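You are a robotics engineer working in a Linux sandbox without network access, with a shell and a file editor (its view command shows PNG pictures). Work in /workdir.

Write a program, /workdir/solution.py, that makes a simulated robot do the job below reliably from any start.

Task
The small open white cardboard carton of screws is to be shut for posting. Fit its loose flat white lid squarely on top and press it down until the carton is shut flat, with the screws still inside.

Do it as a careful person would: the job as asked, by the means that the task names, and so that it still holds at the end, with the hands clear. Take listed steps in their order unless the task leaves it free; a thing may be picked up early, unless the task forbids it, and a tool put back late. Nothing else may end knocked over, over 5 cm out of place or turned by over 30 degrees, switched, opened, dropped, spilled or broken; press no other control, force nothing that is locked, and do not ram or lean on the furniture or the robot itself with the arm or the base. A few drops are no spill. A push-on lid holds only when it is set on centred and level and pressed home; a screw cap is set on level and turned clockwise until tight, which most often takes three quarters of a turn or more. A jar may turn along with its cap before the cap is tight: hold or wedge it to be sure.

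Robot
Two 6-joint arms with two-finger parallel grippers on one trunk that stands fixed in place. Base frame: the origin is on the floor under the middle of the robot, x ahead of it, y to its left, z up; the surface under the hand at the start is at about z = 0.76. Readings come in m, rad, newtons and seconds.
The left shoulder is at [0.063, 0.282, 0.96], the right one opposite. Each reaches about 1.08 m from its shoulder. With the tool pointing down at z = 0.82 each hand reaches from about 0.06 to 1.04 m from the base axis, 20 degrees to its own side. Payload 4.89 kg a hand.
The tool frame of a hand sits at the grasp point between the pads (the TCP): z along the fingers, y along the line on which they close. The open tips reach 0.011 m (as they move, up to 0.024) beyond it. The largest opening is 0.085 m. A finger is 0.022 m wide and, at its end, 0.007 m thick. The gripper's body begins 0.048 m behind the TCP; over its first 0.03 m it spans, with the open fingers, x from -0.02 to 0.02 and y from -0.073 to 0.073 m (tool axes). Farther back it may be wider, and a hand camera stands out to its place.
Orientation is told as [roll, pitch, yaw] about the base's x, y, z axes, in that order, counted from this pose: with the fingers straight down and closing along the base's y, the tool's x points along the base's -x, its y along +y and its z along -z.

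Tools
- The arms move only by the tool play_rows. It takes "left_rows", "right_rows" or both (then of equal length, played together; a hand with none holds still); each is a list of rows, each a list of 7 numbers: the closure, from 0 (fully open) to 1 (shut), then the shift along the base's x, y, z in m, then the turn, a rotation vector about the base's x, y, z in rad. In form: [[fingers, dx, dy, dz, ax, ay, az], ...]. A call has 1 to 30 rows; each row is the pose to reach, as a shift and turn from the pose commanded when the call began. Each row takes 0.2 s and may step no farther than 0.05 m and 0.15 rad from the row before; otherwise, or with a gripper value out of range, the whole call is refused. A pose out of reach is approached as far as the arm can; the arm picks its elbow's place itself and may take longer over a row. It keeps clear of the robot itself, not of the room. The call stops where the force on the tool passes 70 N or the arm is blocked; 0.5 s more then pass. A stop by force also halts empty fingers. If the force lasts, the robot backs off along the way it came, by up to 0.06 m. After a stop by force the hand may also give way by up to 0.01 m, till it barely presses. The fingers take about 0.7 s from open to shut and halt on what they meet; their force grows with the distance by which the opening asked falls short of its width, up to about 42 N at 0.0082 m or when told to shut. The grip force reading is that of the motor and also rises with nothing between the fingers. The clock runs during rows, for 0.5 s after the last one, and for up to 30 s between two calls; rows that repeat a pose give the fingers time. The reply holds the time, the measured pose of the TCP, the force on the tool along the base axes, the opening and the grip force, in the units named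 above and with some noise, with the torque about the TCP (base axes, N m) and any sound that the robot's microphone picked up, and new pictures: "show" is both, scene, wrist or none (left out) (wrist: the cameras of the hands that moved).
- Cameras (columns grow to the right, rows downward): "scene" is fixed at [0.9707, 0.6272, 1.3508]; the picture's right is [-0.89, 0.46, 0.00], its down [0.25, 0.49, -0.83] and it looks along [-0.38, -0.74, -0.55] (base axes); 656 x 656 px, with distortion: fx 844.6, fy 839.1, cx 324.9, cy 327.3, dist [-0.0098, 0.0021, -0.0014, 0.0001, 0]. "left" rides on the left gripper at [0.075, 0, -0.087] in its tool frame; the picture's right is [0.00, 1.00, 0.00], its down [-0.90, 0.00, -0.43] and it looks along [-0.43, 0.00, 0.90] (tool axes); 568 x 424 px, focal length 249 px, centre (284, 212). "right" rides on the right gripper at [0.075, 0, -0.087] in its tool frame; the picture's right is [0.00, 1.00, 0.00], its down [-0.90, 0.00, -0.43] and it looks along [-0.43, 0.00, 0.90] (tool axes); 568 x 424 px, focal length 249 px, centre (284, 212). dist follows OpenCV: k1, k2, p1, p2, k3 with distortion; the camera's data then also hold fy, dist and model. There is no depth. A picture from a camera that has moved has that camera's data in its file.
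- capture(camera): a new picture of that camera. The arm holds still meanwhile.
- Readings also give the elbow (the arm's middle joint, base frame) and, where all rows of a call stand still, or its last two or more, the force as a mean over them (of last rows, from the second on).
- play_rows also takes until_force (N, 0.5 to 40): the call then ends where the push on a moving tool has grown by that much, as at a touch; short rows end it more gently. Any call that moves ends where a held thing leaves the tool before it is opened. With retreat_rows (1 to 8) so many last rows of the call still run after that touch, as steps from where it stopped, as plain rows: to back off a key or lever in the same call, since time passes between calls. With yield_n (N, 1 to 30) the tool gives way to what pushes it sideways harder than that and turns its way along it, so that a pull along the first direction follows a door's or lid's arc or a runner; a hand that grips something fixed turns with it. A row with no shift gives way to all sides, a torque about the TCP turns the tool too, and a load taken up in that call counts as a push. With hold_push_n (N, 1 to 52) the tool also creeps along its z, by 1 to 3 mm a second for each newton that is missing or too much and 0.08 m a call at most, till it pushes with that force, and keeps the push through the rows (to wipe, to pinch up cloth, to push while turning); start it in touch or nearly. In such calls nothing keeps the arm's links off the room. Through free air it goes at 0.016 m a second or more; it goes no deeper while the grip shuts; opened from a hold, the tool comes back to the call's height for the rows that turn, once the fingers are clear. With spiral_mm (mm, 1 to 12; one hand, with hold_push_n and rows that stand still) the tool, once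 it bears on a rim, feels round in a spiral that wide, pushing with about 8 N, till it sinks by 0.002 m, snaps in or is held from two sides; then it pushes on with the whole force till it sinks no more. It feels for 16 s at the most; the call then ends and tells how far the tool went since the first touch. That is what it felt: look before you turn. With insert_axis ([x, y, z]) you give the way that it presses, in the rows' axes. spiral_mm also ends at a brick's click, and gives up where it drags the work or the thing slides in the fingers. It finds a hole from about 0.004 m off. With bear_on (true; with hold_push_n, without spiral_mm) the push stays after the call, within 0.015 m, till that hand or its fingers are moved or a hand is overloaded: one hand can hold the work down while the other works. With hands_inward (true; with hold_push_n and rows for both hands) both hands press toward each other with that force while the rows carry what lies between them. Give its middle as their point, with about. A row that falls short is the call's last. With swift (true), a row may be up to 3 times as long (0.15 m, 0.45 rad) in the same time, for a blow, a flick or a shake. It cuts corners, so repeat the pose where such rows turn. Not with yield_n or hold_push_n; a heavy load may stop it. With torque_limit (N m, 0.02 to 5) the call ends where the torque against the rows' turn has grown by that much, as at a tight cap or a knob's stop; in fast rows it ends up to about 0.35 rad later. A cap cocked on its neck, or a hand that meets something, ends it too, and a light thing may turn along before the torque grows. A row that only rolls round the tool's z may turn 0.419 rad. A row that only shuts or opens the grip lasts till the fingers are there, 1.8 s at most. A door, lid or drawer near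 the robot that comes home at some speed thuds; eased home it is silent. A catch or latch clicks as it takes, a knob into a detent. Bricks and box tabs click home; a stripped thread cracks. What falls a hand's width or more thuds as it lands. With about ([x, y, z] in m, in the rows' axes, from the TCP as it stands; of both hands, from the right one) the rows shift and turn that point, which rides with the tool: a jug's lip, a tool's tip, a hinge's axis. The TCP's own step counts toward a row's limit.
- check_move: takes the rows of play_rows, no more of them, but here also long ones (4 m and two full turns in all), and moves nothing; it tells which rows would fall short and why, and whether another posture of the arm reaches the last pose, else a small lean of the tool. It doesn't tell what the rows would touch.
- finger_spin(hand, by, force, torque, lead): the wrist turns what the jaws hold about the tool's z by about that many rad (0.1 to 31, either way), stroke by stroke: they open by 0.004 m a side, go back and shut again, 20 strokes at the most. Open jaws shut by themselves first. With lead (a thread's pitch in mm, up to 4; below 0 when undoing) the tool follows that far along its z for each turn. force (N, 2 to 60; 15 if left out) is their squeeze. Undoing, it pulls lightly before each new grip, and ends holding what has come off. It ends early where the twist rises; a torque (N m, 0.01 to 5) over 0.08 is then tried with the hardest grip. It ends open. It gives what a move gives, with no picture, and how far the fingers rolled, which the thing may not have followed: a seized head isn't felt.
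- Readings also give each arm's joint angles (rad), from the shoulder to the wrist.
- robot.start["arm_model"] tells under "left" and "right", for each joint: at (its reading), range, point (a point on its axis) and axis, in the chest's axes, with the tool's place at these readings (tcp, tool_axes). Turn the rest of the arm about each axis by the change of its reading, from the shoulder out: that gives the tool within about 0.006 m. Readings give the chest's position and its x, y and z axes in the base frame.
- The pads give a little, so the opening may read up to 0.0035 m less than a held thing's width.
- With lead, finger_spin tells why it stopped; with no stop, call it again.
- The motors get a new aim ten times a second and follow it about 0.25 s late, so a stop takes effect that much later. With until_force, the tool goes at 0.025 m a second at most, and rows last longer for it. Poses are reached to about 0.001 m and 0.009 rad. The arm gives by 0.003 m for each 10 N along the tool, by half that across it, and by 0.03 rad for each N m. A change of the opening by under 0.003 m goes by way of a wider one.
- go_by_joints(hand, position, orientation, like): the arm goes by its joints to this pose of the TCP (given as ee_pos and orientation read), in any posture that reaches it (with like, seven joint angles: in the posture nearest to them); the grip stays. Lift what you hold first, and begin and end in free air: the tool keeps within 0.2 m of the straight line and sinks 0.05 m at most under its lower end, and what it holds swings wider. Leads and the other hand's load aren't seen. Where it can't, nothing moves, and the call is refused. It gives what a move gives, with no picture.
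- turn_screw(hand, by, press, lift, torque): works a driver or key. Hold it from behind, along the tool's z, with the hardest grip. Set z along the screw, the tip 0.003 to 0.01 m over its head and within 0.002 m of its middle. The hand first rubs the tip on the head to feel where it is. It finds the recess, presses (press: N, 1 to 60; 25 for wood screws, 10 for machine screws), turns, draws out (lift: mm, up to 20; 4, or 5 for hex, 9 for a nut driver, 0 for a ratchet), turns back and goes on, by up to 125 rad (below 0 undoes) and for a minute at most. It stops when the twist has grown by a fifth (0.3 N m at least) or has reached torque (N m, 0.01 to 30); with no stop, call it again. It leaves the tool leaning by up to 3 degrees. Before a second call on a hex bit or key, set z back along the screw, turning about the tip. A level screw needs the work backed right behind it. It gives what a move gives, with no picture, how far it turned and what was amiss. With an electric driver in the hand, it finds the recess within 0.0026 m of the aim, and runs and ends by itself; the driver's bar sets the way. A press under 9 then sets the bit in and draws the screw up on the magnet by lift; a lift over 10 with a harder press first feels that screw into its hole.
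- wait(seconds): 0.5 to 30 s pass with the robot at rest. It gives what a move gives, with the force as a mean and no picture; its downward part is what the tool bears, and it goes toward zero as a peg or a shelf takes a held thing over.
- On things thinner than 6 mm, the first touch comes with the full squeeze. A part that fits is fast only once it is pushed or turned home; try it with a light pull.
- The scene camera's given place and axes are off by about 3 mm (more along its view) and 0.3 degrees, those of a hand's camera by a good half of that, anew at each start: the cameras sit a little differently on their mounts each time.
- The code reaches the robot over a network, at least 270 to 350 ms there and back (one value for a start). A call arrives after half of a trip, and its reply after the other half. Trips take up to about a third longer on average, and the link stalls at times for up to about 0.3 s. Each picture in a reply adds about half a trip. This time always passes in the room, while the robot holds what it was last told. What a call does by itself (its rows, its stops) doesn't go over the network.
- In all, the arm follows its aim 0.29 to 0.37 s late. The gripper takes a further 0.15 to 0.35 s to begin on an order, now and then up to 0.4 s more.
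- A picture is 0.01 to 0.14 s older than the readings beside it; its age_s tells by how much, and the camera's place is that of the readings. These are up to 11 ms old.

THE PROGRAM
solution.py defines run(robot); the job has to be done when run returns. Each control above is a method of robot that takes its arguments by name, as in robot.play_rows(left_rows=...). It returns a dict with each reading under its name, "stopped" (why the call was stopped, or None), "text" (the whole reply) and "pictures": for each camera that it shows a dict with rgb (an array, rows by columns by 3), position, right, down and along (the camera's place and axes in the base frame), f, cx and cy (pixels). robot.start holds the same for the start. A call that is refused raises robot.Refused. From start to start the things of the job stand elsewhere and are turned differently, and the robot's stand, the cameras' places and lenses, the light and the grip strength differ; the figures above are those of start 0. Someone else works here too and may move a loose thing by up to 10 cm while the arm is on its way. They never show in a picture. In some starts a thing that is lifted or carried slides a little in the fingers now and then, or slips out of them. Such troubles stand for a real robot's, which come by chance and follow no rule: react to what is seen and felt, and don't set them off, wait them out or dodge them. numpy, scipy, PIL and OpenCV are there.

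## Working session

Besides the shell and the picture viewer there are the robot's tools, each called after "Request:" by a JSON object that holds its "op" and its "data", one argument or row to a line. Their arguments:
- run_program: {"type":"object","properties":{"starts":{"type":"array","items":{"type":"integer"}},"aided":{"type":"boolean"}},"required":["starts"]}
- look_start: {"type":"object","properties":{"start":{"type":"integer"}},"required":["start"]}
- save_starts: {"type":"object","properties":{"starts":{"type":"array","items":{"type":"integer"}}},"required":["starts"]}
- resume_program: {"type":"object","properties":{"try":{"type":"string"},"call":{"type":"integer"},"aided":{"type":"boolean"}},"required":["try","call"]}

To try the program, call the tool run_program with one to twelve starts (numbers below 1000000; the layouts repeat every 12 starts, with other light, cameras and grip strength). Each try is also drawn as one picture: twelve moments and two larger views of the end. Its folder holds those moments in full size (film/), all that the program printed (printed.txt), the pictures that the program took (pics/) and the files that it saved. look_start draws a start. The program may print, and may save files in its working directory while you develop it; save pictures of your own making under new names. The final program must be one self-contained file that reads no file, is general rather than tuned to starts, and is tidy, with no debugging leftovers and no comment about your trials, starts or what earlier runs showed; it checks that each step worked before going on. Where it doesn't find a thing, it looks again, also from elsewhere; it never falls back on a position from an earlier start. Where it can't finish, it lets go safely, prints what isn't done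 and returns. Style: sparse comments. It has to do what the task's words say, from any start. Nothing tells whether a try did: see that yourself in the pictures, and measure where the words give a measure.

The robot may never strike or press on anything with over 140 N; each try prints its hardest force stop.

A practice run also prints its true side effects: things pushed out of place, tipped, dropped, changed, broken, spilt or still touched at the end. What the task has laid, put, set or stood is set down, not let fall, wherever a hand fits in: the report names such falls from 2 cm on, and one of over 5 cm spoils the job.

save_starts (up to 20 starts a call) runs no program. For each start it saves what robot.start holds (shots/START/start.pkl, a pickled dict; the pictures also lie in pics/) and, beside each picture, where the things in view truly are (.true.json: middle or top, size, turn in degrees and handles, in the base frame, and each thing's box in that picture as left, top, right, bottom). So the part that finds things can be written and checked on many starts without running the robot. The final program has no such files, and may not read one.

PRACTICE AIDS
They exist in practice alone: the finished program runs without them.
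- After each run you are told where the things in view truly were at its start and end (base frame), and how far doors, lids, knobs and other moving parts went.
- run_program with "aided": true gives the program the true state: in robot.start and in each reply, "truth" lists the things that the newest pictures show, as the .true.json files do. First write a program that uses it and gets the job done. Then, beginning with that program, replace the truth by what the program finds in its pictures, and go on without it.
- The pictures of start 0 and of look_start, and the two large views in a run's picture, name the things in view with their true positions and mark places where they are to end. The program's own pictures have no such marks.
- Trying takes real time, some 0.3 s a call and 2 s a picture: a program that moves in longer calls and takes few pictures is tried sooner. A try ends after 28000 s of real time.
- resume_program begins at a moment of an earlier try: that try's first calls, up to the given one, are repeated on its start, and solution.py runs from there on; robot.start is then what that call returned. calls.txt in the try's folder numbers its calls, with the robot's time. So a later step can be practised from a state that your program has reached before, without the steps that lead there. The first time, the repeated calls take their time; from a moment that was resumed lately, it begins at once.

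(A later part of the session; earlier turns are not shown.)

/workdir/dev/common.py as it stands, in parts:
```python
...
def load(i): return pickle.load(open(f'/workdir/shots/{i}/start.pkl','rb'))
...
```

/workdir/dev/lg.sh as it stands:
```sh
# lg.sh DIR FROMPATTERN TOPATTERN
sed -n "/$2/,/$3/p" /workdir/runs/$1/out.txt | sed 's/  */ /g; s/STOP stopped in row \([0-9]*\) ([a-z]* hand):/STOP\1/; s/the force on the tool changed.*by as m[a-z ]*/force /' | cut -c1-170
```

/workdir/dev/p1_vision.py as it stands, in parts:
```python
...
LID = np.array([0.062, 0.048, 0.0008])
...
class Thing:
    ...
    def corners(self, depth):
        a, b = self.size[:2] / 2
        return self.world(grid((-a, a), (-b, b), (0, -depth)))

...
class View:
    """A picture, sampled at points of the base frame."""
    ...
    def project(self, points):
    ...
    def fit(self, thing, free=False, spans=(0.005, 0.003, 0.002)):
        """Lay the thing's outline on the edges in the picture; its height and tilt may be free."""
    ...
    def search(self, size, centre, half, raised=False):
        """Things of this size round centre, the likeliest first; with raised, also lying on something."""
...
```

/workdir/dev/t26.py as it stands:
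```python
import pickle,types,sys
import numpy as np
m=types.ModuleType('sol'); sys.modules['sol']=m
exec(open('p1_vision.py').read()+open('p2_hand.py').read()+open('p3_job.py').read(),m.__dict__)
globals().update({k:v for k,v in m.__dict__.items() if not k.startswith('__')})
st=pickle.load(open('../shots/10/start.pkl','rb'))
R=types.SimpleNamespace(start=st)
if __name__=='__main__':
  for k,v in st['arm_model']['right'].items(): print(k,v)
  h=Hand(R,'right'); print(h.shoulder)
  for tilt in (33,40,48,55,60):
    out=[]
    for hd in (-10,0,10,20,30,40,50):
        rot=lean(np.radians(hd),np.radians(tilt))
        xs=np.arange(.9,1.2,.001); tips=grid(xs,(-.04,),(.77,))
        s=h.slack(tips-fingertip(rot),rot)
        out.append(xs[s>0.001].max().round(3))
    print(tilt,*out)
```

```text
truly, at the end (base frame, m): small screw carton middle [0.782, 0.068, 0.768], turned -172.0 degrees; laptop battery middle [0.525, -0.6, 0.768], turned -82.0 degrees; first network plug middle [0.667, -0.52, 0.765], turned -90.0 degrees; solder reel middle [0.65, 0.614, 0.793], turned -90.0 degrees; memory module middle [0.554, -0.191, 0.786], turned -96.0 degrees; memory module middle [0.544, -0.19, 0.782], turned -96.0 degrees; laptop middle [0.583, -0.184, 0.78], turned -96.0 degrees; second network plug middle [0.667, -0.56, 0.765], turned -90.0 degrees; blue memory bundle middle [0.756, -0.438, 0.785], turned -114.0 degrees; laptop lid middle [0.584, -0.184, 0.764], turned to -0.0 degrees (shut 0.0, open 130.0); mouse main button middle [0.742, -0.299, 0.779], slid to -0.0 (shut 0.0, open 0.001); computer mouse middle [0.749, -0.328, 0.774], turned -102.0 degrees; green memory bundle middle [0.77, -0.415, 0.77], turned -126.0 degrees; mouse wheel middle [0.754, -0.303, 0.776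], turned to 0.0 degrees (shut 0.0, open 360.0); clear memory tray middle [0.772, -0.417, 0.768], turned -126.0 degrees; mouse menu button middle [0.767, -0.304, 0.779], slid to -0.0 (shut 0.0, open 0.001)
truly, parts that move: laptop lid turns from 0 (shut) to 130 (open) degrees: -0 at the start, -0 to -0 on the way, -0 at the end; laptop fan wheel turns from 0 (shut) to 360 (open) degrees: 0 at the start, 0 to 0 on the way, 0 at the end; battery lock slider slides from 0 (shut) to 3 (open) mm: 0 at the start, 0 to 0 on the way, 0 at the end; mouse main button slides from 0 (shut) to 1 (open) mm: -0 at the start, -0 to -0 on the way, -0 at the end; mouse wheel turns from 0 (shut) to 360 (open) degrees: 0 at the start, 0 to 0 on the way, 0 at the end; mouse menu button slides from 0 (shut) to 1 (open) mm: -0 at the start, -0 to -0 on the way, -0 at the end; monitor panel turns from 0 (shut) to 15 (open) degrees: -0 at the start, -0 to -0 on the way, -0 at the end; caddy screw turns from 0 (shut) to 720 (open) degrees: 0 at the start, 0 to 0 on the way, 0 at the end

start 3604: the program ran to its end; ended at 163 s after 81 calls; force stops 0; side effects: none; picture: runs/023_start3604/film.png
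truly, at the start (base frame, m): small screw carton middle [0.671, 0.091, 0.768], turned 22.0 degrees; memory module middle [0.554, -0.191, 0.786], turned -96.0 degrees; memory module middle [0.544, -0.19, 0.782], turned -96.0 degrees; laptop middle [0.583, -0.184, 0.78], turned -96.0 degrees; laptop lid middle [0.584, -0.184, 0.764], turned to -0.0 degrees (shut 0.0, open 130.0); dust brush middle [0.724, 0.209, 0.765], turned 90.0 degrees; blue power board middle [0.78, 0.27, 0.779], turned -90.0 degrees; board holder middle [0.78, 0.27, 0.77], turned -90.0 degrees; drive caddy middle [0.667, -0.094, 0.785], turned -96.0 degrees; mouse main button middle [0.742, -0.299, 0.779], slid to -0.0 (shut 0.0, open 0.001); laptop fan wheel middle [0.549, -0.054, 0.785], turned to 0.0 degrees (shut 0.0, open 360.0); computer mouse middle [0.749, -0.328, 0.774], turned -102.0 degrees; mouse menu button middle [0.767, -0.304, 0.779], slid to -0.0 (shut 0.0, open 0.001); battery lock slider middle [0.509, -0.031, 0.791], slid to 0.0 (shut 0.0, open 0.003); iron cord middle [0.82, 0.395, 0.771]; paste spreader middle [0.86, 0.33, 0.764], turned -82.0 degrees
truly, at the end (base frame, m): small screw carton middle [0.671, 0.091, 0.768], turned 22.0 degrees; laptop battery middle [0.525, -0.6, 0.768], turned -82.0 degrees; first network plug middle [0.667, -0.52, 0.765], turned -90.0 degrees; solder reel middle [0.65, 0.614, 0.793], turned -90.0 degrees; memory module middle [0.554, -0.191, 0.786], turned -96.0 degrees; memory module middle [0.544, -0.19, 0.782], turned -96.0 degrees; laptop middle [0.583, -0.184, 0.78], turned -96.0 degrees; second network plug middle [0.667, -0.56, 0.765], turned -90.0 degrees; blue memory bundle middle [0.756, -0.438, 0.785], turned -114.0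 degrees; laptop lid middle [0.584, -0.184, 0.764], turned to -0.0 degrees (shut 0.0, open 130.0); mouse main button middle [0.742, -0.299, 0.779], slid to -0.0 (shut 0.0, open 0.001); computer mouse middle [0.749, -0.328, 0.774], turned -102.0 degrees; green memory bundle middle [0.77, -0.415, 0.77], turned -126.0 degrees; clear memory tray middle [0.772, -0.417, 0.768], turned -126.0 degrees; rechargeable cell middle [0.766, 0.514, 0.767], turned -82.0 degrees; mouse menu button middle [0.767, -0.304, 0.779], slid to -0.0 (shut 0.0, open 0.001)
truly, parts that move: laptop lid turns from 0 (shut) to 130 (open) degrees: -0 at the start, -0 to -0 on the way, -0 at the end; mouse main button slides from 0 (shut) to 1 (open) mm: -0 at the start, -0 to -0 on the way, -0 at the end; laptop fan wheel turns from 0 (shut) to 360 (open) degrees: 0 at the start, 0 to 0 on the way, 0 at the end; mouse menu button slides from 0 (shut) to 1 (open) mm: -0 at the start, -0 to -0 on the way, -0 at the end; battery lock slider slides from 0 (shut) to 3 (open) mm: 0 at the start, 0 to 0 on the way, 0 at the end; monitor panel turns from 0 (shut) to 15 (open) degrees: -0 at the start, -0 to -0 on the way, -0 at the end; caddy screw turns from 0 (shut) to 720 (open) degrees: 0 at the start, 0 to 0 on the way, 0 at the end; caddy screw turns from 0 (shut) to 720 (open) degrees: 0 at the start, 0 to 0 on the way, 0 at the end

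start 3605: the program ran to its end; ended at 190 s after 83 calls; force stops 0; side effects: none; picture: runs/023_start3605/film.png
truly, at the start (base frame, m): small screw carton middle [0.924, 0.168, 0.768], turned 107.0 degrees; mouse main button middle [0.792, -0.249, 0.779], slid to -0.0 (shut 0.0, open 0.001); laptop middle [0.633, -0.134, 0.78], turned -96.0 degrees; mouse wheel middle [0.804, -0.253, 0.776], turned to 0.0 degrees (shut 0.0, open 360.0); computer mouse middle [0.799, -0.278, 0.774], turned -102.0 degrees; mouse menu button middle [0.817, -0.254, 0.779], slid to -0.0 (shut 0.0, open 0.001); memory module middle [0.604, -0.141, 0.786], turned -96.0 degrees; memory module middle [0.594, -0.14, 0.782], turned -96.0 degrees; laptop lid middle [0.634, -0.134, 0.764], turned to -0.0 degrees (shut 0.0, open 130.0); blue memory bundle middle [0.806, -0.389, 0.785], turned -114.0 degrees; green memory bundle middle [0.82, -0.365, 0.77], turned -126.0 degrees; clear memory tray middle [0.822, -0.367, 0.768], turned -126.0 degrees; drive caddy middle [0.717, -0.044, 0.785], turned -96.0 degrees; dust brush middle [0.774, 0.258, 0.765], turned 90.0 degrees; stylus middle [0.892, -0.252, 0.764], turned -116.0 degrees; cable test key middle [0.862, -0.394, 0.785], slid to -0.0 (shut 0.0, open 0.002)
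truly, at the end (base frame, m): small screw carton middle [0.923, 0.167, 0.768], turned 106.0 degrees; laptop battery middle [0.575, -0.55, 0.768], turned -82.0 degrees; first network plug middle [0.717, -0.47, 0.765], turned -90.0 degrees; second network plug middle [0.717, -0.51, 0.765], turned -90.0 degrees; memory module middle [0.604, -0.141, 0.786], turned -96.0 degrees; memory module middle [0.594, -0.14, 0.782], turned -96.0 degrees; solder reel middle [0.7, 0.663, 0.793], turned -90.0 degrees; blue memory bundle middle [0.806, -0.389, 0.785], turned -114.0 degrees; laptop middle [0.633, -0.134, 0.78], turned -96.0 degrees; blue patch lead middle [0.776, -0.527, 0.763]; dust brush middle [0.774, 0.258, 0.765], turned 90.0 degrees; laptop lid middle [0.634, -0.134, 0.764], turned to -0.0 degrees (shut 0.0, open 130.0); green memory bundle middle [0.82, -0.365, 0.77], turned -126.0 degrees; computer mouse middle [0.799, -0.278, 0.774], turned -102.0 degrees; clear memory tray middle [0.822, -0.367, 0.768], turned -126.0 degrees; mouse main button middle [0.792, -0.249, 0.779], slid to -0.0 (shut 0.0, open 0.001)
truly, parts that move: mouse main button slides from 0 (shut) to 1 (open) mm: -0 at the start, -0 to -0 on the way, -0 at the end; mouse wheel turns from 0 (shut) to 360 (open) degrees: 0 at the start, 0 to 0 on the way, 0 at the end; mouse menu button slides from 0 (shut) to 1 (open) mm: -0 at the start, -0 to -0 on the way, -0 at the end; laptop lid turns from 0 (shut) to 130 (open) degrees: -0 at the start, -0 to -0 on the way, -0 at the end; cable test key slides from 0 (shut) to 2 (open) mm: -0 at the start, -0 to -0 on the way, -0 at the end; monitor panel turns from 0 (shut) to 15 (open) degrees: -0 at the start, -0 to -0 on the way, -0 at the end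; caddy screw turns from 0 (shut) to 720 (open) degrees: 0 at the start, 0 to 0 on the way, 0 at the end; caddy screw turns from 0 (shut) to 720 (open) degrees: 0 at the start, 0 to 0 on the way, 0 at the end

start 3606: the program ran to its end; ended at 170 s after 78 calls; force stops 0; side effects: none; picture: runs/023_start3606/film.png
truly, at the start (base frame, m): small screw carton middle [0.871, 0.114, 0.768], turned 97.0 degrees; mouse main button middle [0.792, -0.299, 0.779], slid to -0.0 (shut 0.0, open 0.001); laptop middle [0.633, -0.184, 0.78], turned -96.0 degrees; dust brush middle [0.774, 0.208, 0.765], turned 90.0 degrees; computer mouse middle [0.799, -0.328, 0.774], turned -102.0 degrees; mouse wheel middle [0.804, -0.303, 0.776], turned to 0.0 degrees (shut 0.0, open 360.0); memory module middle [0.604, -0.191, 0.786], turned -96.0 degrees; mouse menu button middle [0.817, -0.304, 0.779], slid to -0.0 (shut 0.0, open 0.001); memory module middle [0.594, -0.19, 0.782], turned -96.0 degrees; blue power board middle [0.83, 0.27, 0.779], turned -90.0 degrees; blue memory bundle middle [0.806, -0.439, 0.785], turned -114.0 degrees; board holder middle [0.83, 0.27, 0.77], turned -90.0 degrees; laptop lid middle [0.634, -0.184, 0.764], turned to -0.0 degrees (shut 0.0, open 130.0); green memory bundle middle [0.82, -0.415, 0.77], turned -126.0 degrees; clear memory tray middle [0.822, -0.417, 0.768], turned -126.0 degrees; first network plug middle [0.717, -0.52, 0.765], turned -90.0 degrees
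truly, at the end (base frame, m): small screw carton middle [0.87, 0.113, 0.768], turned 97.0 degrees; laptop battery middle [0.575, -0.6, 0.768], turned -82.0 degrees; memory module middle [0.604, -0.191, 0.786], turned -96.0 degrees; memory module middle [0.594, -0.19, 0.782], turned -96.0 degrees; first network plug middle [0.717, -0.52, 0.765], turned -90.0 degrees; laptop middle [0.633, -0.184, 0.78], turned -96.0 degrees; solder reel middle [0.7, 0.613, 0.793], turned -90.0 degrees; second network plug middle [0.717, -0.56, 0.765], turned -90.0 degrees; laptop lid middle [0.634, -0.184, 0.764], turned to -0.0 degrees (shut 0.0, open 130.0); blue memory bundle middle [0.806, -0.439, 0.785], turned -114.0 degrees; mouse main button middle [0.792, -0.299, 0.779], slid to -0.0 (shut 0.0, open 0.001); computer mouse middle [0.799, -0.328, 0.774], turned -102.0 degrees; green memory bundle middle [0.82, -0.415, 0.77], turned -126.0 degrees; mouse wheel middle [0.804, -0.303, 0.776], turned to 0.0 degrees (shut 0.0, open 360.0); blue patch lead middle [0.776, -0.577, 0.763]; clear memory tray middle [0.822, -0.417, 0.768], turned -126.0 degrees
truly, parts that move: mouse main button slides from 0 (shut) to 1 (open) mm: -0 at the start, -0 to -0 on the way, -0 at the end; mouse wheel turns from 0 (shut) to 360 (open) degrees: 0 at the start, 0 to 0 on the way, 0 at the end; mouse menu button slides from 0 (shut) to 1 (open) mm: -0 at the start, -0 to -0 on the way, -0 at the end; laptop lid turns from 0 (shut) to 130 (open) degrees: -0 at the start, -0 to -0 on the way, -0 at the end; cable test key slides from 0 (shut) to 2 (open) mm: -0 at the start, -0 to -0 on the way, -0 at the end; caddy screw turns from 0 (shut) to 720 (open) degrees: 0 at the start, 0 to 0 on the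 way, 0 at the end; caddy screw turns from 0 (shut) to 720 (open) degrees: 0 at the start, 0 to 0 on the way, 0 at the end; caddy screw turns from 0 (shut) to 720 (open) degrees: 0 at the start, 0 to 0 on the way, 0 at the end

start 3607: the program ran to its end; ended at 173 s after 77 calls; force stops 0; side effects: none; picture: runs/023_start3607/film.png
truly, at the start (base frame, m): small screw carton middle [0.956, 0.036, 0.768], turned -88.0 degrees; memory module middle [0.554, -0.191, 0.786], turned -96.0 degrees; laptop middle [0.583, -0.184, 0.78], turned -96.0 degrees; memory module middle [0.544, -0.19, 0.782], turned -96.0 degrees; laptop lid middle [0.584, -0.184, 0.764], turned to -0.0 degrees (shut 0.0, open 130.0); dust brush middle [0.724, 0.209, 0.765], turned 90.0 degrees; drive caddy middle [0.667, -0.094, 0.785], turned -96.0 degrees; blue power board middle [0.78, 0.27, 0.779], turned -90.0 degrees; board holder middle [0.78, 0.27, 0.77], turned -90.0 degrees; laptop fan wheel middle [0.549, -0.054, 0.785], turned to 0.0 degrees (shut 0.0, open 360.0); mouse main button middle [0.742, -0.299, 0.779], slid to -0.0 (shut 0.0, open 0.001); mouse wheel middle [0.754, -0.303, 0.776], turned to 0.0 degrees (shut 0.0, open 360.0); battery lock slider middle [0.509, -0.031, 0.791], slid to 0.0 (shut 0.0, open 0.003); mouse menu button middle [0.767, -0.304, 0.779], slid to -0.0 (shut 0.0, open 0.001); computer mouse middle [0.749, -0.328, 0.774], turned -102.0 degrees; card reader middle [0.726, 0.01, 0.764], turned 77.0 degrees
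truly, at the end (base frame, m): small screw carton middle [0.954, 0.035, 0.768], turned -88.0 degrees; laptop battery middle [0.525, -0.6, 0.768], turned -82.0 degrees; first network plug middle [0.667, -0.52, 0.765], turned -90.0 degrees; memory module middle [0.554, -0.191, 0.786], turned -96.0 degrees; memory module middle [0.544, -0.19, 0.782], turned -96.0 degrees; second network plug middle [0.667, -0.56, 0.765], turned -90.0 degrees; laptop middle [0.583, -0.184, 0.78], turned -96.0 degrees; blue memory bundle middle [0.756, -0.438, 0.785], turned -114.0 degrees; laptop lid middle [0.584, -0.184, 0.764], turned to -0.0 degrees (shut 0.0, open 130.0); mouse main button middle [0.742, -0.299, 0.779], slid to -0.0 (shut 0.0, open 0.001); computer mouse middle [0.749, -0.328, 0.774], turned -102.0 degrees; green memory bundle middle [0.77, -0.415, 0.77], turned -126.0 degrees; mouse wheel middle [0.754, -0.303, 0.776], turned to 0.0 degrees (shut 0.0, open 360.0); clear memory tray middle [0.772, -0.417, 0.768], turned -126.0 degrees; rechargeable cell middle [0.766, 0.514, 0.767], turned -82.0 degrees; mouse menu button middle [0.767, -0.304, 0.779], slid to -0.0 (shut 0.0, open 0.001)
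truly, parts that move: laptop lid turns from 0 (shut) to 130 (open) degrees: -0 at the start, -0 to -0 on the way, -0 at the end; laptop fan wheel turns from 0 (shut) to 360 (open) degrees: 0 at the start, 0 to 0 on the way, 0 at the end; mouse main button slides from 0 (shut) to 1 (open) mm: -0 at the start, -0 to -0 on the way, -0 at the end; mouse wheel turns from 0 (shut) to 360 (open) degrees: 0 at the start, 0 to 0 on the way, 0 at the end; battery lock slider slides from 0 (shut) to 3 (open) mm: 0 at the start, 0 to 0 on the way, 0 at the end; mouse menu button slides from 0 (shut) to 1 (open) mm: -0 at the start, -0 to -0 on the way, -0 at the end; caddy screw turns from 0 (shut) to 720 (open) degrees: 0 at the start, 0 to 0 on the way, 0 at the end; caddy screw turns from 0 (shut) to 720 (open) degrees: 0 at the start, 0 to 0 on the way, 0 at the end

start 3608: the program ran to its end; ended at 172 s after 78 calls; force stops 0; side effects: none; picture: runs/023_start3608/film.png
truly, at the start (base frame, m): small screw carton middle [0.868, 0.042, 0.768], turned -140.0 degrees; memory module middle [0.604, -0.191, 0.786], turned -96.0 degrees; memory module middle [0.594, -0.19, 0.782], turned -96.0 degrees; laptop middle [0.633, -0.184, 0.78], turned -96.0 degrees; laptop lid middle [0.634, -0.184, 0.764], turned to -0.0 degrees (shut 0.0, open 130.0); laptop fan wheel middle [0.599, -0.054, 0.785], turned to 0.0 degrees (shut 0.0, open 360.0); battery lock slider middle [0.559, -0.031, 0.791], slid to 0.0 (shut 0.0, open 0.003); drive caddy middle [0.717, -0.094, 0.785], turned -96.0 degrees; mouse main button middle [0.792, -0.299, 0.779], slid to -0.0 (shut 0.0, open 0.001); mouse wheel middle [0.804, -0.303, 0.776], turned to 0.0 degrees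 (shut 0.0, open 360.0); computer mouse middle [0.799, -0.328, 0.774], turned -102.0 degrees; mouse menu button middle [0.817, -0.304, 0.779], slid to -0.0 (shut 0.0, open 0.001); dust brush middle [0.774, 0.209, 0.765], turned 90.0 degrees; blue memory bundle middle [0.806, -0.438, 0.785], turned -114.0 degrees; green memory bundle middle [0.82, -0.415, 0.77], turned -126.0 degrees; screw carton lid middle [0.84, -0.08, 0.761], turned -90.0 degrees
truly, at the end (base frame, m): small screw carton middle [0.869, 0.041, 0.768], turned -140.0 degrees; laptop battery middle [0.575, -0.6, 0.768], turned -82.0 degrees; memory module middle [0.604, -0.191, 0.786], turned -96.0 degrees; memory module middle [0.594, -0.19, 0.782], turned -96.0 degrees; first network plug middle [0.717, -0.52, 0.765], turned -90.0 degrees; laptop middle [0.633, -0.184, 0.78], turned -96.0 degrees; solder reel middle [0.7, 0.614, 0.793], turned -90.0 degrees; second network plug middle [0.717, -0.56, 0.765], turned -90.0 degrees; laptop lid middle [0.634, -0.184, 0.764], turned to -0.0 degrees (shut 0.0, open 130.0); blue memory bundle middle [0.806, -0.438, 0.785], turned -114.0 degrees; mouse main button middle [0.792, -0.299, 0.779], slid to -0.0 (shut 0.0, open 0.001); computer mouse middle [0.799, -0.328, 0.774], turned -102.0 degrees; green memory bundle middle [0.82, -0.415, 0.77], turned -126.0 degrees; mouse wheel middle [0.804, -0.303, 0.776], turned to 0.0 degrees (shut 0.0, open 360.0); blue patch lead middle [0.777, -0.577, 0.763]; clear memory tray middle [0.822, -0.417, 0.768], turned -126.0 degrees
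truly, parts that move: laptop lid turns from 0 (shut) to 130 (open) degrees: -0 at the start, -0 to -0 on the way, -0 at the end; laptop fan wheel turns from 0 (shut) to 360 (open) degrees: 0 at the start, 0 to 0 on the way, 0 at the end; battery lock slider slides from 0 (shut) to 3 (open) mm: 0 at the start, 0 to 0 on the way, 0 at the end; mouse main button slides from 0 (shut) to 1 (open) mm: -0 at the start, -0 to -0 on the way, -0 at the end; mouse wheel turns from 0 (shut) to 360 (open) degrees: 0 at the start, 0 to 0 on the way, 0 at the end; mouse menu button slides from 0 (shut) to 1 (open) mm: -0 at the start, -0 to -0 on the way, -0 at the end; caddy screw turns from 0 (shut) to 720 (open) degrees: 0 at the start, 0 to 0 on the way, 0 at the end; caddy screw turns from 0 (shut) to 720 (open) degrees: 0 at the start, 0 to 0 on the way, 0 at the end

start 3609: the program ran to its end; ended at 215 s after 97 calls; force stops 0; side effects: none; picture: runs/023_start3609/film.png
truly, at the start (base frame, m): small screw carton middle [0.85, 0.062, 0.768], turned -102.0 degrees; memory module middle [0.604, -0.191, 0.786], turned -96.0 degrees; memory module middle [0.594, -0.19, 0.782], turned -96.0 degrees; laptop middle [0.633, -0.184, 0.78], turned -96.0 degrees; laptop lid middle [0.634, -0.184, 0.764], turned to -0.0 degrees (shut 0.0, open 130.0); dust brush middle [0.774, 0.209, 0.765], turned 90.0 degrees; mouse main button middle [0.792, -0.299, 0.779], slid to -0.0 (shut 0.0, open 0.001); blue power board middle [0.83, 0.27, 0.779], turned -90.0 degrees; drive caddy middle [0.717, -0.094, 0.785], turned -96.0 degrees; board holder middle [0.83, 0.27, 0.77], turned -90.0 degrees; laptop fan wheel middle [0.599, -0.054, 0.785], turned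 to 0.0 degrees (shut 0.0, open 360.0); mouse wheel middle [0.804, -0.303, 0.776], turned to 0.0 degrees (shut 0.0, open 360.0); computer mouse middle [0.799, -0.328, 0.774], turned -102.0 degrees; mouse menu button middle [0.817, -0.304, 0.779], slid to -0.0 (shut 0.0, open 0.001); battery lock slider middle [0.559, -0.031, 0.791], slid to 0.0 (shut 0.0, open 0.003); blue memory bundle middle [0.806, -0.438, 0.785], turned -114.0 degrees
truly, at the end (base frame, m): small screw carton middle [0.891, 0.143, 0.768], turned -98.0 degrees; laptop battery middle [0.575, -0.6, 0.768], turned -82.0 degrees; memory module middle [0.604, -0.191, 0.786], turned -96.0 degrees; memory module middle [0.594, -0.19, 0.782], turned -96.0 degrees; first network plug middle [0.717, -0.52, 0.765], turned -90.0 degrees; laptop middle [0.633, -0.184, 0.78], turned -96.0 degrees; solder reel middle [0.7, 0.614, 0.793], turned -90.0 degrees; second network plug middle [0.717, -0.56, 0.765], turned -90.0 degrees; laptop lid middle [0.634, -0.184, 0.764], turned to -0.0 degrees (shut 0.0, open 130.0); blue memory bundle middle [0.806, -0.438, 0.785], turned -114.0 degrees; mouse main button middle [0.792, -0.299, 0.779], slid to -0.0 (shut 0.0, open 0.001); computer mouse middle [0.799, -0.328, 0.774], turned -102.0 degrees; green memory bundle middle [0.82, -0.415, 0.77], turned -126.0 degrees; mouse wheel middle [0.804, -0.303, 0.776], turned to 0.0 degrees (shut 0.0, open 360.0); blue patch lead middle [0.777, -0.577, 0.763]; clear memory tray middle [0.822, -0.417, 0.768], turned -126.0 degrees
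truly, parts that move: laptop lid turns from 0 (shut) to 130 (open) degrees: -0 at the start, -0 to -0 on the way, -0 at the end; mouse main button slides from 0 (shut) to 1 (open) mm: -0 at the start, -0 to -0 on the way, -0 at the end; laptop fan wheel turns from 0 (shut) to 360 (open) degrees: 0 at the start, 0 to 0 on the way, 0 at the end; mouse wheel turns from 0 (shut) to 360 (open) degrees: 0 at the start, 0 to 0 on the way, 0 at the end; mouse menu button slides from 0 (shut) to 1 (open) mm: -0 at the start, -0 to -0 on the way, -0 at the end; battery lock slider slides from 0 (shut) to 3 (open) mm: 0 at the start, 0 to 0 on the way, 0 at the end; monitor panel turns from 0 (shut) to 15 (open) degrees: -0 at the start, -0 to -0 on the way, -0 at the end; caddy screw turns from 0 (shut) to 720 (open) degrees: 0 at the start, 0 to 0 on the way, 0 at the end

start 3610: the program ran to its end; ended at 105 s after 52 calls; force stops 0; side effects: none; picture: runs/023_start3610/film.png
truly, at the start (base frame, m): small screw carton middle [1.046, -0.029, 0.768], turned 174.0 degrees; laptop middle [0.633, -0.184, 0.78], turned -96.0 degrees; memory module middle [0.604, -0.191, 0.786], turned -96.0 degrees; memory module middle [0.594, -0.19, 0.782], turned -96.0 degrees; laptop lid middle [0.634, -0.184, 0.764], turned to -0.0 degrees (shut 0.0, open 130.0); battery lock slider middle [0.559, -0.031, 0.791], slid to 0.0 (shut 0.0, open 0.003); mouse main button middle [0.792, -0.299, 0.779], slid to -0.0 (shut 0.0, open 0.001); mouse wheel middle [0.804, -0.303, 0.776], turned to 0.0 degrees (shut 0.0, open 360.0); computer mouse middle [0.799, -0.328, 0.774], turned -102.0 degrees; mouse menu button middle [0.817, -0.304, 0.779], slid to -0.0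 (shut 0.0, open 0.001); laptop fan wheel middle [0.599, -0.055, 0.785], turned to 0.0 degrees (shut 0.0, open 360.0); drive caddy middle [0.717, -0.094, 0.785], turned -96.0 degrees; blue memory bundle middle [0.806, -0.439, 0.785], turned -114.0 degrees; green memory bundle middle [0.82, -0.415, 0.77], turned -126.0 degrees; clear memory tray middle [0.822, -0.417, 0.768], turned -126.0 degrees; dust brush middle [0.774, 0.208, 0.765], turned 90.0 degrees
truly, at the end (base frame, m): small screw carton middle [1.115, -0.031, 0.768], turned 174.0 degrees; laptop battery middle [0.575, -0.6, 0.768], turned -82.0 degrees; memory module middle [0.604, -0.191, 0.786], turned -96.0 degrees; memory module middle [0.594, -0.19, 0.782], turned -96.0 degrees; first network plug middle [0.717, -0.52, 0.765], turned -90.0 degrees; solder reel middle [0.7, 0.613, 0.793], turned -90.0 degrees; laptop middle [0.633, -0.184, 0.78], turned -96.0 degrees; second network plug middle [0.717, -0.56, 0.765], turned -90.0 degrees; laptop lid middle [0.634, -0.184, 0.764], turned to -0.0 degrees (shut 0.0, open 130.0); blue memory bundle middle [0.806, -0.439, 0.785], turned -114.0 degrees; mouse main button middle [0.792, -0.299, 0.779], slid to -0.0 (shut 0.0, open 0.001); computer mouse middle [0.799, -0.328, 0.774], turned -102.0 degrees; green memory bundle middle [0.82, -0.415, 0.77], turned -126.0 degrees; mouse wheel middle [0.804, -0.303, 0.776], turned to 0.0 degrees (shut 0.0, open 360.0); blue patch lead middle [0.776, -0.577, 0.763]; clear memory tray middle [0.822, -0.417, 0.768], turned -126.0 degrees
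truly, parts that move: laptop lid turns from 0 (shut) to 130 (open) degrees: -0 at the start, -0 to -0 on the way, -0 at the end; battery lock slider slides from 0 (shut) to 3 (open) mm: 0 at the start, 0 to 0 on the way, 0 at the end; mouse main button slides from 0 (shut) to 1 (open) mm: -0 at the start, -0 to -0 on the way, -0 at the end; mouse wheel turns from 0 (shut) to 360 (open) degrees: 0 at the start, 0 to 0 on the way, 0 at the end; mouse menu button slides from 0 (shut) to 1 (open) mm: -0 at the start, -0 to -0 on the way, -0 at the end; laptop fan wheel turns from 0 (shut) to 360 (open) degrees: 0 at the start, 0 to 0 on the way, 0 at the end; monitor panel turns from 0 (shut) to 15 (open) degrees: -0 at the start, -0 to -0 on the way, -0 at the end; caddy screw turns from 0 (shut) to 720 (open) degrees: 0 at the start, 0 to 0 on the way, 0 at the end
The carton is not shut: the carton is out of reach

start 3611: the program ran to its end; ended at 171 s after 79 calls; force stops 0; side effects: none; picture: runs/023_start3611/film.png
truly, at the start (base frame, m): small screw carton middle [0.989, 0.028, 0.768], turned 117.0 degrees; memory module middle [0.554, -0.191, 0.786], turned -96.0 degrees; memory module middle [0.544, -0.19, 0.782], turned -96.0 degrees; laptop middle [0.583, -0.184, 0.78], turned -96.0 degrees; laptop lid middle [0.584, -0.184, 0.764], turned to -0.0 degrees (shut 0.0, open 130.0); dust brush middle [0.724, 0.208, 0.765], turned 90.0 degrees; drive caddy middle [0.667, -0.094, 0.785], turned -96.0 degrees; laptop fan wheel middle [0.549, -0.055, 0.785], turned to 0.0 degrees (shut 0.0, open 360.0); mouse main button middle [0.742, -0.299, 0.779], slid to -0.0 (shut 0.0, open 0.001); battery lock slider middle [0.509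, -0.031, 0.791], slid to 0.0 (shut 0.0, open 0.003); blue power board middle [0.78, 0.27, 0.779], turned -90.0 degrees; board holder middle [0.78, 0.27, 0.77], turned -90.0 degrees; mouse menu button middle [0.767, -0.304, 0.779], slid to -0.0 (shut 0.0, open 0.001); computer mouse middle [0.749, -0.328, 0.774], turned -102.0 degrees; blue memory bundle middle [0.756, -0.439, 0.785], turned -114.0 degrees; iron cord middle [0.82, 0.395, 0.771]
truly, at the end (base frame, m): small screw carton middle [0.987, 0.027, 0.768], turned 117.0 degrees; laptop battery middle [0.525, -0.6, 0.768], turned -82.0 degrees; first network plug middle [0.667, -0.52, 0.765], turned -90.0 degrees; solder reel middle [0.65, 0.613, 0.793], turned -90.0 degrees; memory module middle [0.554, -0.191, 0.786], turned -96.0 degrees; memory module middle [0.544, -0.19, 0.782], turned -96.0 degrees; laptop middle [0.583, -0.184, 0.78], turned -96.0 degrees; second network plug middle [0.667, -0.56, 0.765], turned -90.0 degrees; blue memory bundle middle [0.756, -0.439, 0.785], turned -114.0 degrees; laptop lid middle [0.584, -0.184, 0.764], turned to -0.0 degrees (shut 0.0, open 130.0); mouse main button middle [0.742, -0.299, 0.779], slid to -0.0 (shut 0.0, open 0.001); computer mouse middle [0.749, -0.328, 0.774], turned -102.0 degrees; green memory bundle middle [0.77, -0.415, 0.77], turned -126.0 degrees; clear memory tray middle [0.772, -0.417, 0.768], turned -126.0 degrees; mouse menu button middle [0.767, -0.304, 0.779], slid to -0.0 (shut 0.0, open 0.001); rechargeable cell middle [0.766, 0.514, 0.767], turned -82.0 degrees
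truly, parts that move: laptop lid turns from 0 (shut) to 130 (open) degrees: -0 at the start, -0 to -0 on the way, -0 at the end; laptop fan wheel turns from 0 (shut) to 360 (open) degrees: 0 at the start, 0 to 0 on the way, 0 at the end; mouse main button slides from 0 (shut) to 1 (open) mm: -0 at the start, -0 to -0 on the way, -0 at the end; battery lock slider slides from 0 (shut) to 3 (open) mm: 0 at the start, 0 to 0 on the way, 0 at the end; mouse menu button slides from 0 (shut) to 1 (open) mm: -0 at the start, -0 to -0 on the way, -0 at the end; monitor panel turns from 0 (shut) to 15 (open) degrees: -0 at the start, -0 to -0 on the way, -0 at the end; caddy screw turns from 0 (shut) to 720 (open) degrees: 0 at the start, 0 to 0 on the way, 0 at the end; caddy screw turns from 0 (shut) to 720 (open) degrees: 0 at the start, 0 to 0 on the way, 0 at the end
```

```bash
cd /workdir/dev; cp ../solution.py sol_023.py; bash lg.sh 022_start250 "> fetch" "zzzz" | cut -c1-150 | head -24; ls ../runs/023_start3610/film ../runs/023_start3610/pics | tr '\n' ' '; sed -n '14,52p' ../runs/023_start3610/calls.txt | cut -c1-110
```

```text
> fetch
> shift <C 1.0435,-0.0289 r0.0 y174.1 t0.0 s1.00 v1.00> G(right h-6 t48 k0 [-0.012 -0.022 -0.01 ] w0.002 False) [0.79 0.08 0.776] 0.1028
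 24 t40 r [ 0.8704 -0.0384 0.8816] [ 0.3 -47.8 -6.2] w 0.0177 g 0.0 F (-1.5 0.0 0.1) 
 25 t42 r [ 0.9201 -0.0384 0.8806] [ 0.3 -47.8 -6.2] w 0.0177 g 0.1 F (-0.1 0.0 -0.2) 
 26 t48 r [ 0.9986 -0.0464 0.8082] [ 0.3 -47.8 -6.2] w 0.0177 g 0.0 F (-0.3 -0.5 -0.8) 
 27 t51 r [ 1.018 -0.0477 0.7903] [ 0.3 -47.8 -6.2] w 0.0177 g 0.1 F (-0.3 -1.0 -0.3) 
 28 t52 r [ 1.018 -0.0475 0.7904] [ 0.3 -47.8 -6.2] w 0.0002 g 31.8 F (0.3 -0.2 -0.1) 
 29 t54 r [ 1.018 -0.0476 0.7904] [ 0.3 -47.8 -6.2] w 0.0138 g 0.0 F (0.4 1.1 0.7) 
< shift <C 1.0430,-0.0282 r0.0 y174.1 t0.0 s1.00 v1.00>
< fetch None
> find LID <L 0.8399,-0.0802 r0.0 y90.3 t0.0 s1.00 v1.00>
 30 t58 r [ 0.8697 -0.0374 0.8799] [ 0.4 -47.8 -6.3] w 0.0138 g 0.1 F (-0.5 0.2 0.0) 
 31 t60 r [ 0.8398 -0.0799 0.8799] [ 0.1 -0.1 -0.2] w 0.0851 g 0.1 F (0.1 0.0 0.0) 
 32 look right C[1.103, -0.029, 0.768]y174.0 L[0.84, -0.08, 0.761]y-90.0
 = search (<L 0.8400,-0.0800 r0.0 y90.1 t0.0 s1.00 v1.00>)
< find <L 0.8400,-0.0800 r0.0 y90.1 t0.0 s1.00 v1.00>
> find CARTON <C 1.0430,-0.0282 r0.0 y174.1 t0.0 s1.00 v1.00>
 33 t63 r [ 0.8614 -0.0283 0.8804] [ 0.2 -32.6 -0.3] w 0.0851 g 0.2 F (0.0 0.0 0.9) 
 34 look right C[1.103, -0.029, 0.768]y174.0 L[0.84, -0.08, 0.761]y-90.0
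 = search (<C 1.1002,-0.0291 r0.0 y174.5 t0.0 s0.88 v1.00> <C 1.0893,-0.0290 r4.2 y174.3 t0.9 s0.88 v1.00> <C 1.0906,-0.0289 r3.7 y174.0 t1.0 s0.86 v1
 35 t65 r [ 0.87 -0.0291 0.8805] [ 0.1 -40.3 -0.2] w 0.0851 g 0.0 F (0.1 0.6 0.6) 
 36 look right C[1.103, -0.029, 0.768]y174.0 L[0.84, -0.08, 0.761]y-90.0
 = search (<C 1.1007,-0.0291 r0.0 y173.9 t0.0 s0.94 v1.00>)
> confirm <C 1.1007,-0.0291 r0.0 y173.9 t0.0 s0.94 v1.00>
../runs/023_start3610/film: 00_0s.png 01_12s.png 02_19s.png 03_36s.png 04_43s.png 05_48s.png 06_61s.png 07_68s.png 08_81s.png 09_93s.png 10_98s.png 11_105s.png  ../runs/023_start3610/pics: 000_left.json 000_left.png 000_right.json 000_right.png 000_scene.json 000_scene.png 004_right.json 004_right.png 006_right.json 006_right.png 009_right.json 009_right.png 011_right.json 011_right.png 014_right.json 014_right.png 016_right.json 016_right.png 019_right.json 019_right.png 021_right.json 021_right.png 023_right.json 023_right.png 027_left.json 027_left.png 030_scene.json 030_scene.png 033_right.json 033_right.png 037_left.json 037_left.png 041_right.json 041_right.png 044_right.json 044_right.png 046_right.json 046_right.png 059_right.json 059_right.png 061_right.json 061_right.png 063_right.json 063_right.png 066_right.json 066_right.png 14 25.9 s play_rows
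15 26.3 s capture
16 27.9 s play_rows
17 28.3 s capture
18 30.0 s play_rows
19 30.4 s capture
20 35.6 s play_rows
21 38.7 s play_rows
22 39.1 s capture
23 43.0 s play_rows
24 43.3 s capture
25 48.4 s play_rows
26 48.7 s capture
27 54.0 s play_rows
28 57.1 s play_rows
29 57.5 s capture
30 61.4 s play_rows
31 65.5 s play_rows
32 65.8 s capture
33 67.7 s play_rows
34 68.0 s capture
35 69.8 s play_rows
36 70.1 s capture
37 73.0 s play_rows
38 76.0 s play_rows
39 81.2 s play_rows
40 83.9 s play_rows
41 85.7 s play_rows
42 87.2 s play_rows
43 90.7 s play_rows
44 93.2 s play_rows
45 93.5 s capture
46 96.0 s play_rows
47 96.3 s capture
48 97.9 s play_rows
49 98.3 s capture
50 100.0 s play_rows
51 100.4 s capture
52 104.8 s play_rows
```

View /workdir/runs/023_start3610/film.png

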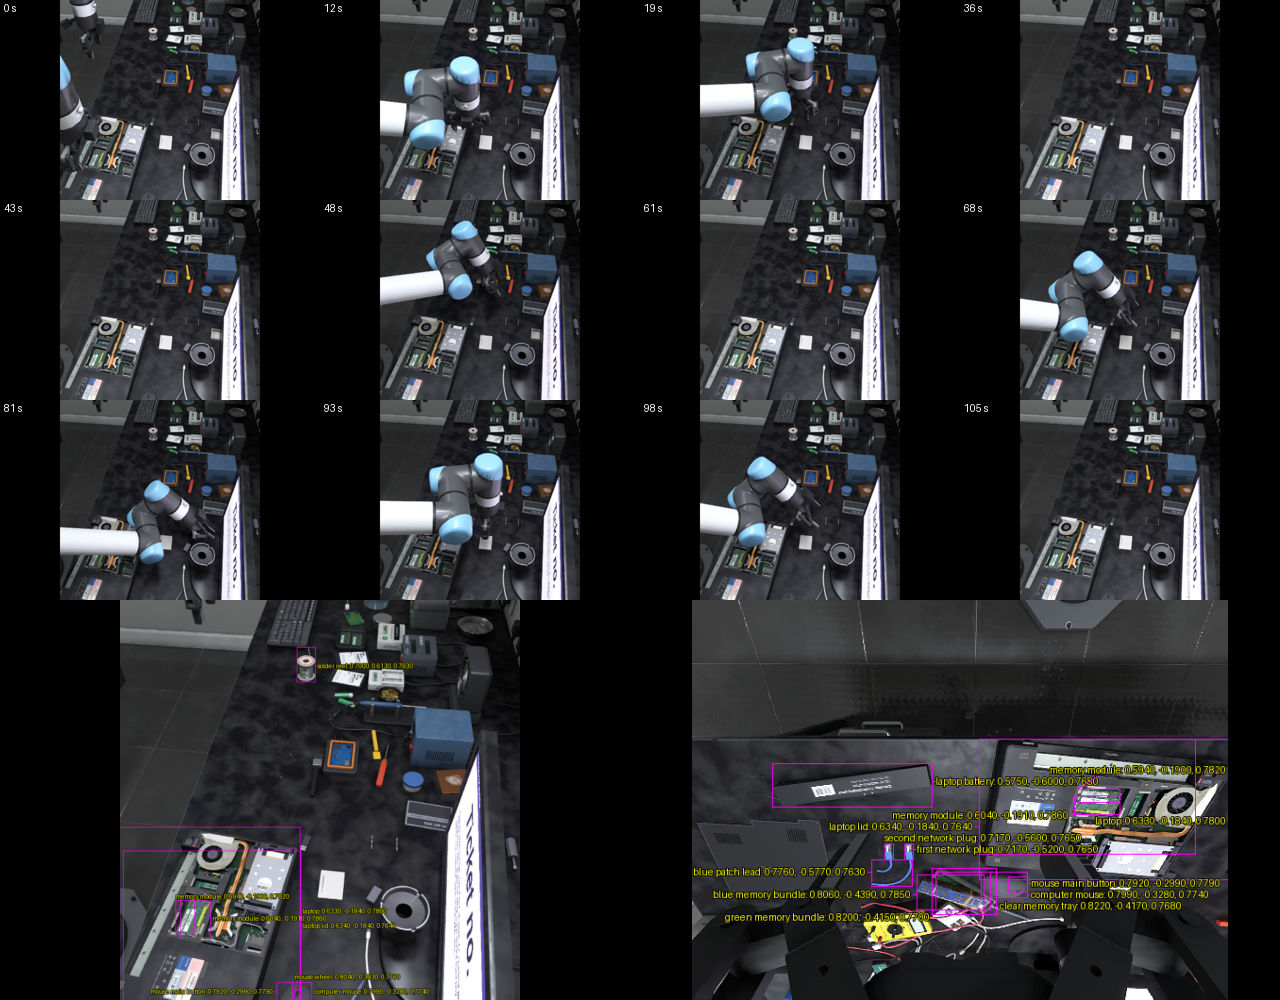

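```bash
cd /workdir/dev; ls ../runs/022_start250/film | tr '\n' ' '; python3 - <<'EOF'
from PIL import Image,ImageDraw
import glob
fs=[f'../runs/023_start3610/film/{n}.png' for n in('06_61s','07_68s','08_81s','09_93s')]+sorted(glob.glob('../runs/022_start250/film/*'))[5:9]
W=Image.new('RGB',(4*400,2*400))
for i,f in enumerate(fs):
    im=Image.open(f); s=im.size[0]/656
    c=im.crop([int(v*s) for v in(420,360,560,500)]).resize((400,400),Image.LANCZOS); ImageDraw.Draw(c).text((2,2),f[8:],fill='yellow'); W.paste(c,(i%4*400,i//4*400))
W.save('/tmp/a.png')
EOF
```

```text
00_0s.png 01_6s.png 02_13s.png 03_20s.png 04_27s.png 05_34s.png 06_48s.png 07_54s.png 08_60s.png 09_65s.png 10_72s.png 11_73s.png 
```

View /tmp/a.png

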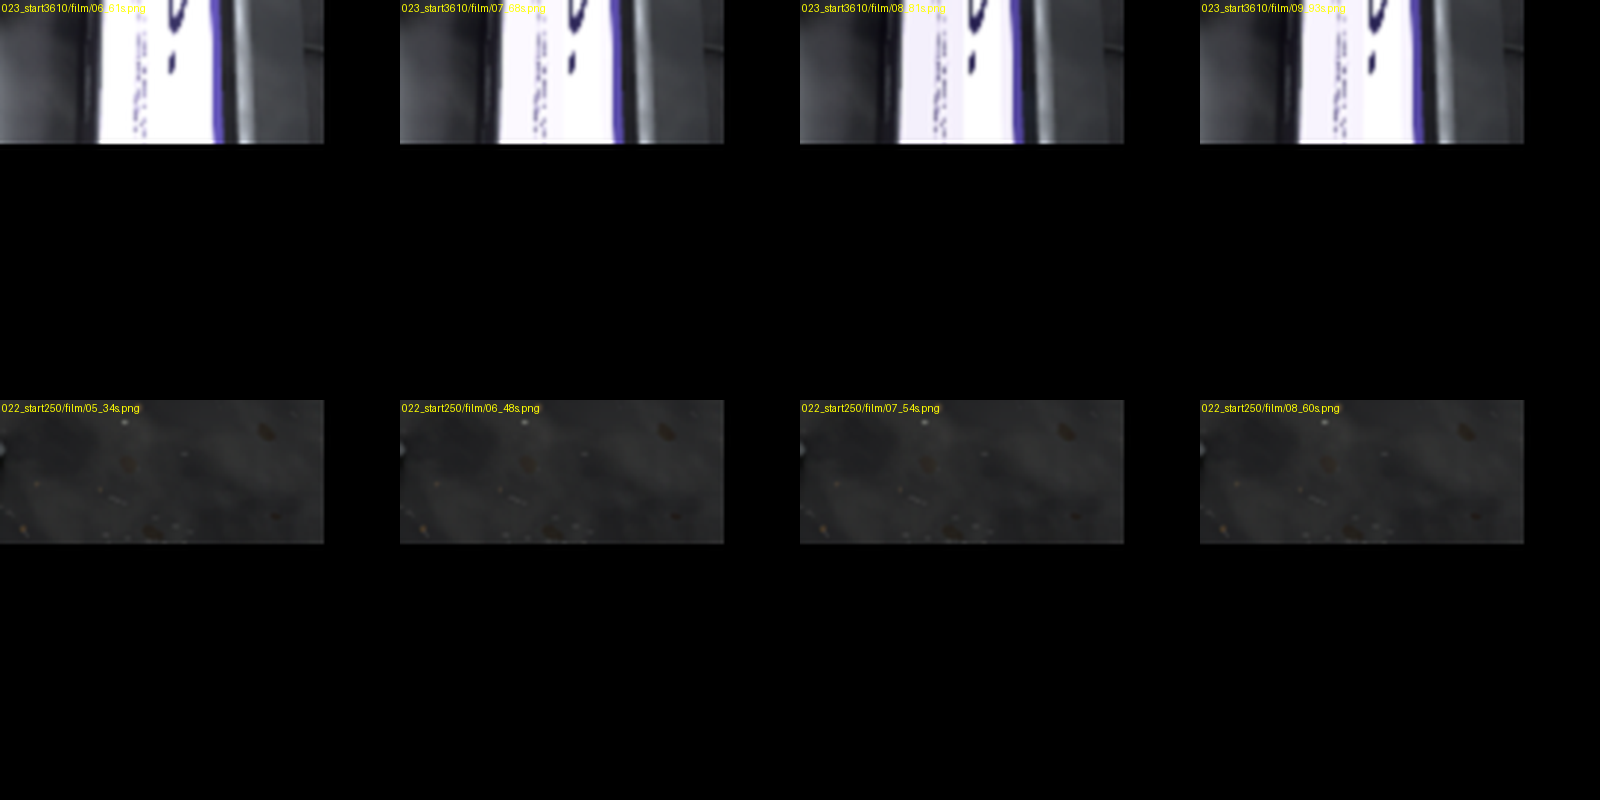

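```bash
cd /workdir/dev; python3 - <<'EOF'
from PIL import Image,ImageDraw
fs=[f'../runs/023_start3610/film/{n}.png' for n in('07_68s','08_81s')]+[f'../runs/022_start250/film/{n}.png' for n in('05_34s','06_48s')]
W=Image.new('RGB',(4*380,380))
for i,f in enumerate(fs):
    im=Image.open(f); w,h=im.size; print(im.size); x0=(w-h)/2
    c=im.crop([x0+.6*h,.48*h,x0+.92*h,.8*h]).resize((380,380),Image.LANCZOS); ImageDraw.Draw(c).text((2,2),f[8:],fill='yellow'); W.paste(c,(i*380,0))
W.save('/tmp/a.png')
EOF
```

```text
(640, 400)
(640, 400)
(640, 400)
(640, 400)
```

View /tmp/a.png

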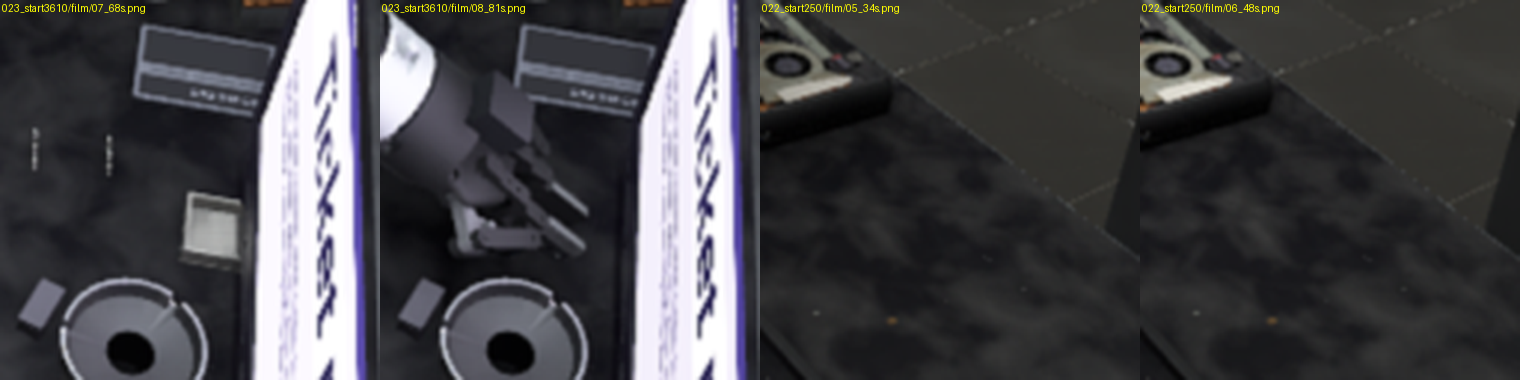

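```bash
cd /workdir/dev; cat > ends.py <<'EOF'
import sys,glob,json,numpy as np,cv2
from PIL import Image,ImageDraw
from t26 import *
ds=sorted(glob.glob(f'../runs/{sys.argv[1]}_*')); W=Image.new('RGB',(6*250,((len(ds)+5)//6)*250))
for i,d in enumerate(ds):
    f=sorted(glob.glob(d+'/pics/*.png'))[-1]; im=Image.open(f).convert('RGB')
    p=json.load(open(f[:-4]+'.json')); p['rgb']=np.array(im); v=View(p)
    c=v.eye+v.axes[2]*(.777-v.eye[2])/v.axes[2][2]
    t=next((t for t in v.search(LID,c,.12,True) if t.rise>.008),None)
    if t:
        px=v.project(t.corners(.016)); m=px.mean(0); r=np.ptp(px,axis=0).max()*.75; fr=v.fit(t,True)
        print(d[12:],'rise %.1f tilt %.1f s%.2f'%(fr.rise*1000,np.degrees(fr.tilt),t.support),end=' | ')
    else: m,r=np.array([284,230]),70
    c=im.crop((m[0]-r,m[1]-r,m[0]+r,m[1]+r)).resize((250,250),Image.LANCZOS).rotate(180); ImageDraw.Draw(c).text((2,2),d[12:],fill='yellow'); W.paste(c,(i%6*250,i//6*250))
W.save('/tmp/a.png')
EOF
python3 ends.py 023; cat ../runs/023_*/printed.txt
```

```text
start3600 rise 14.9 tilt 0.4 s1.00 | start3601 rise 16.5 tilt 0.4 s1.00 | start3602 rise 17.9 tilt 0.5 s1.00 | start3603 rise 14.6 tilt 0.3 s1.00 | start3604 rise 18.8 tilt 0.9 s1.00 | start3605 rise 17.6 tilt 0.5 s1.00 | start3606 rise 19.6 tilt 0.1 s1.00 | start3607 rise 15.8 tilt 0.4 s1.00 | start3608 rise 20.1 tilt 0.3 s1.00 | start3609 rise 19.1 tilt 0.3 s0.98 | start3611 rise 16.6 tilt 0.4 s1.00 | The carton is not shut: the carton is out of reach
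```

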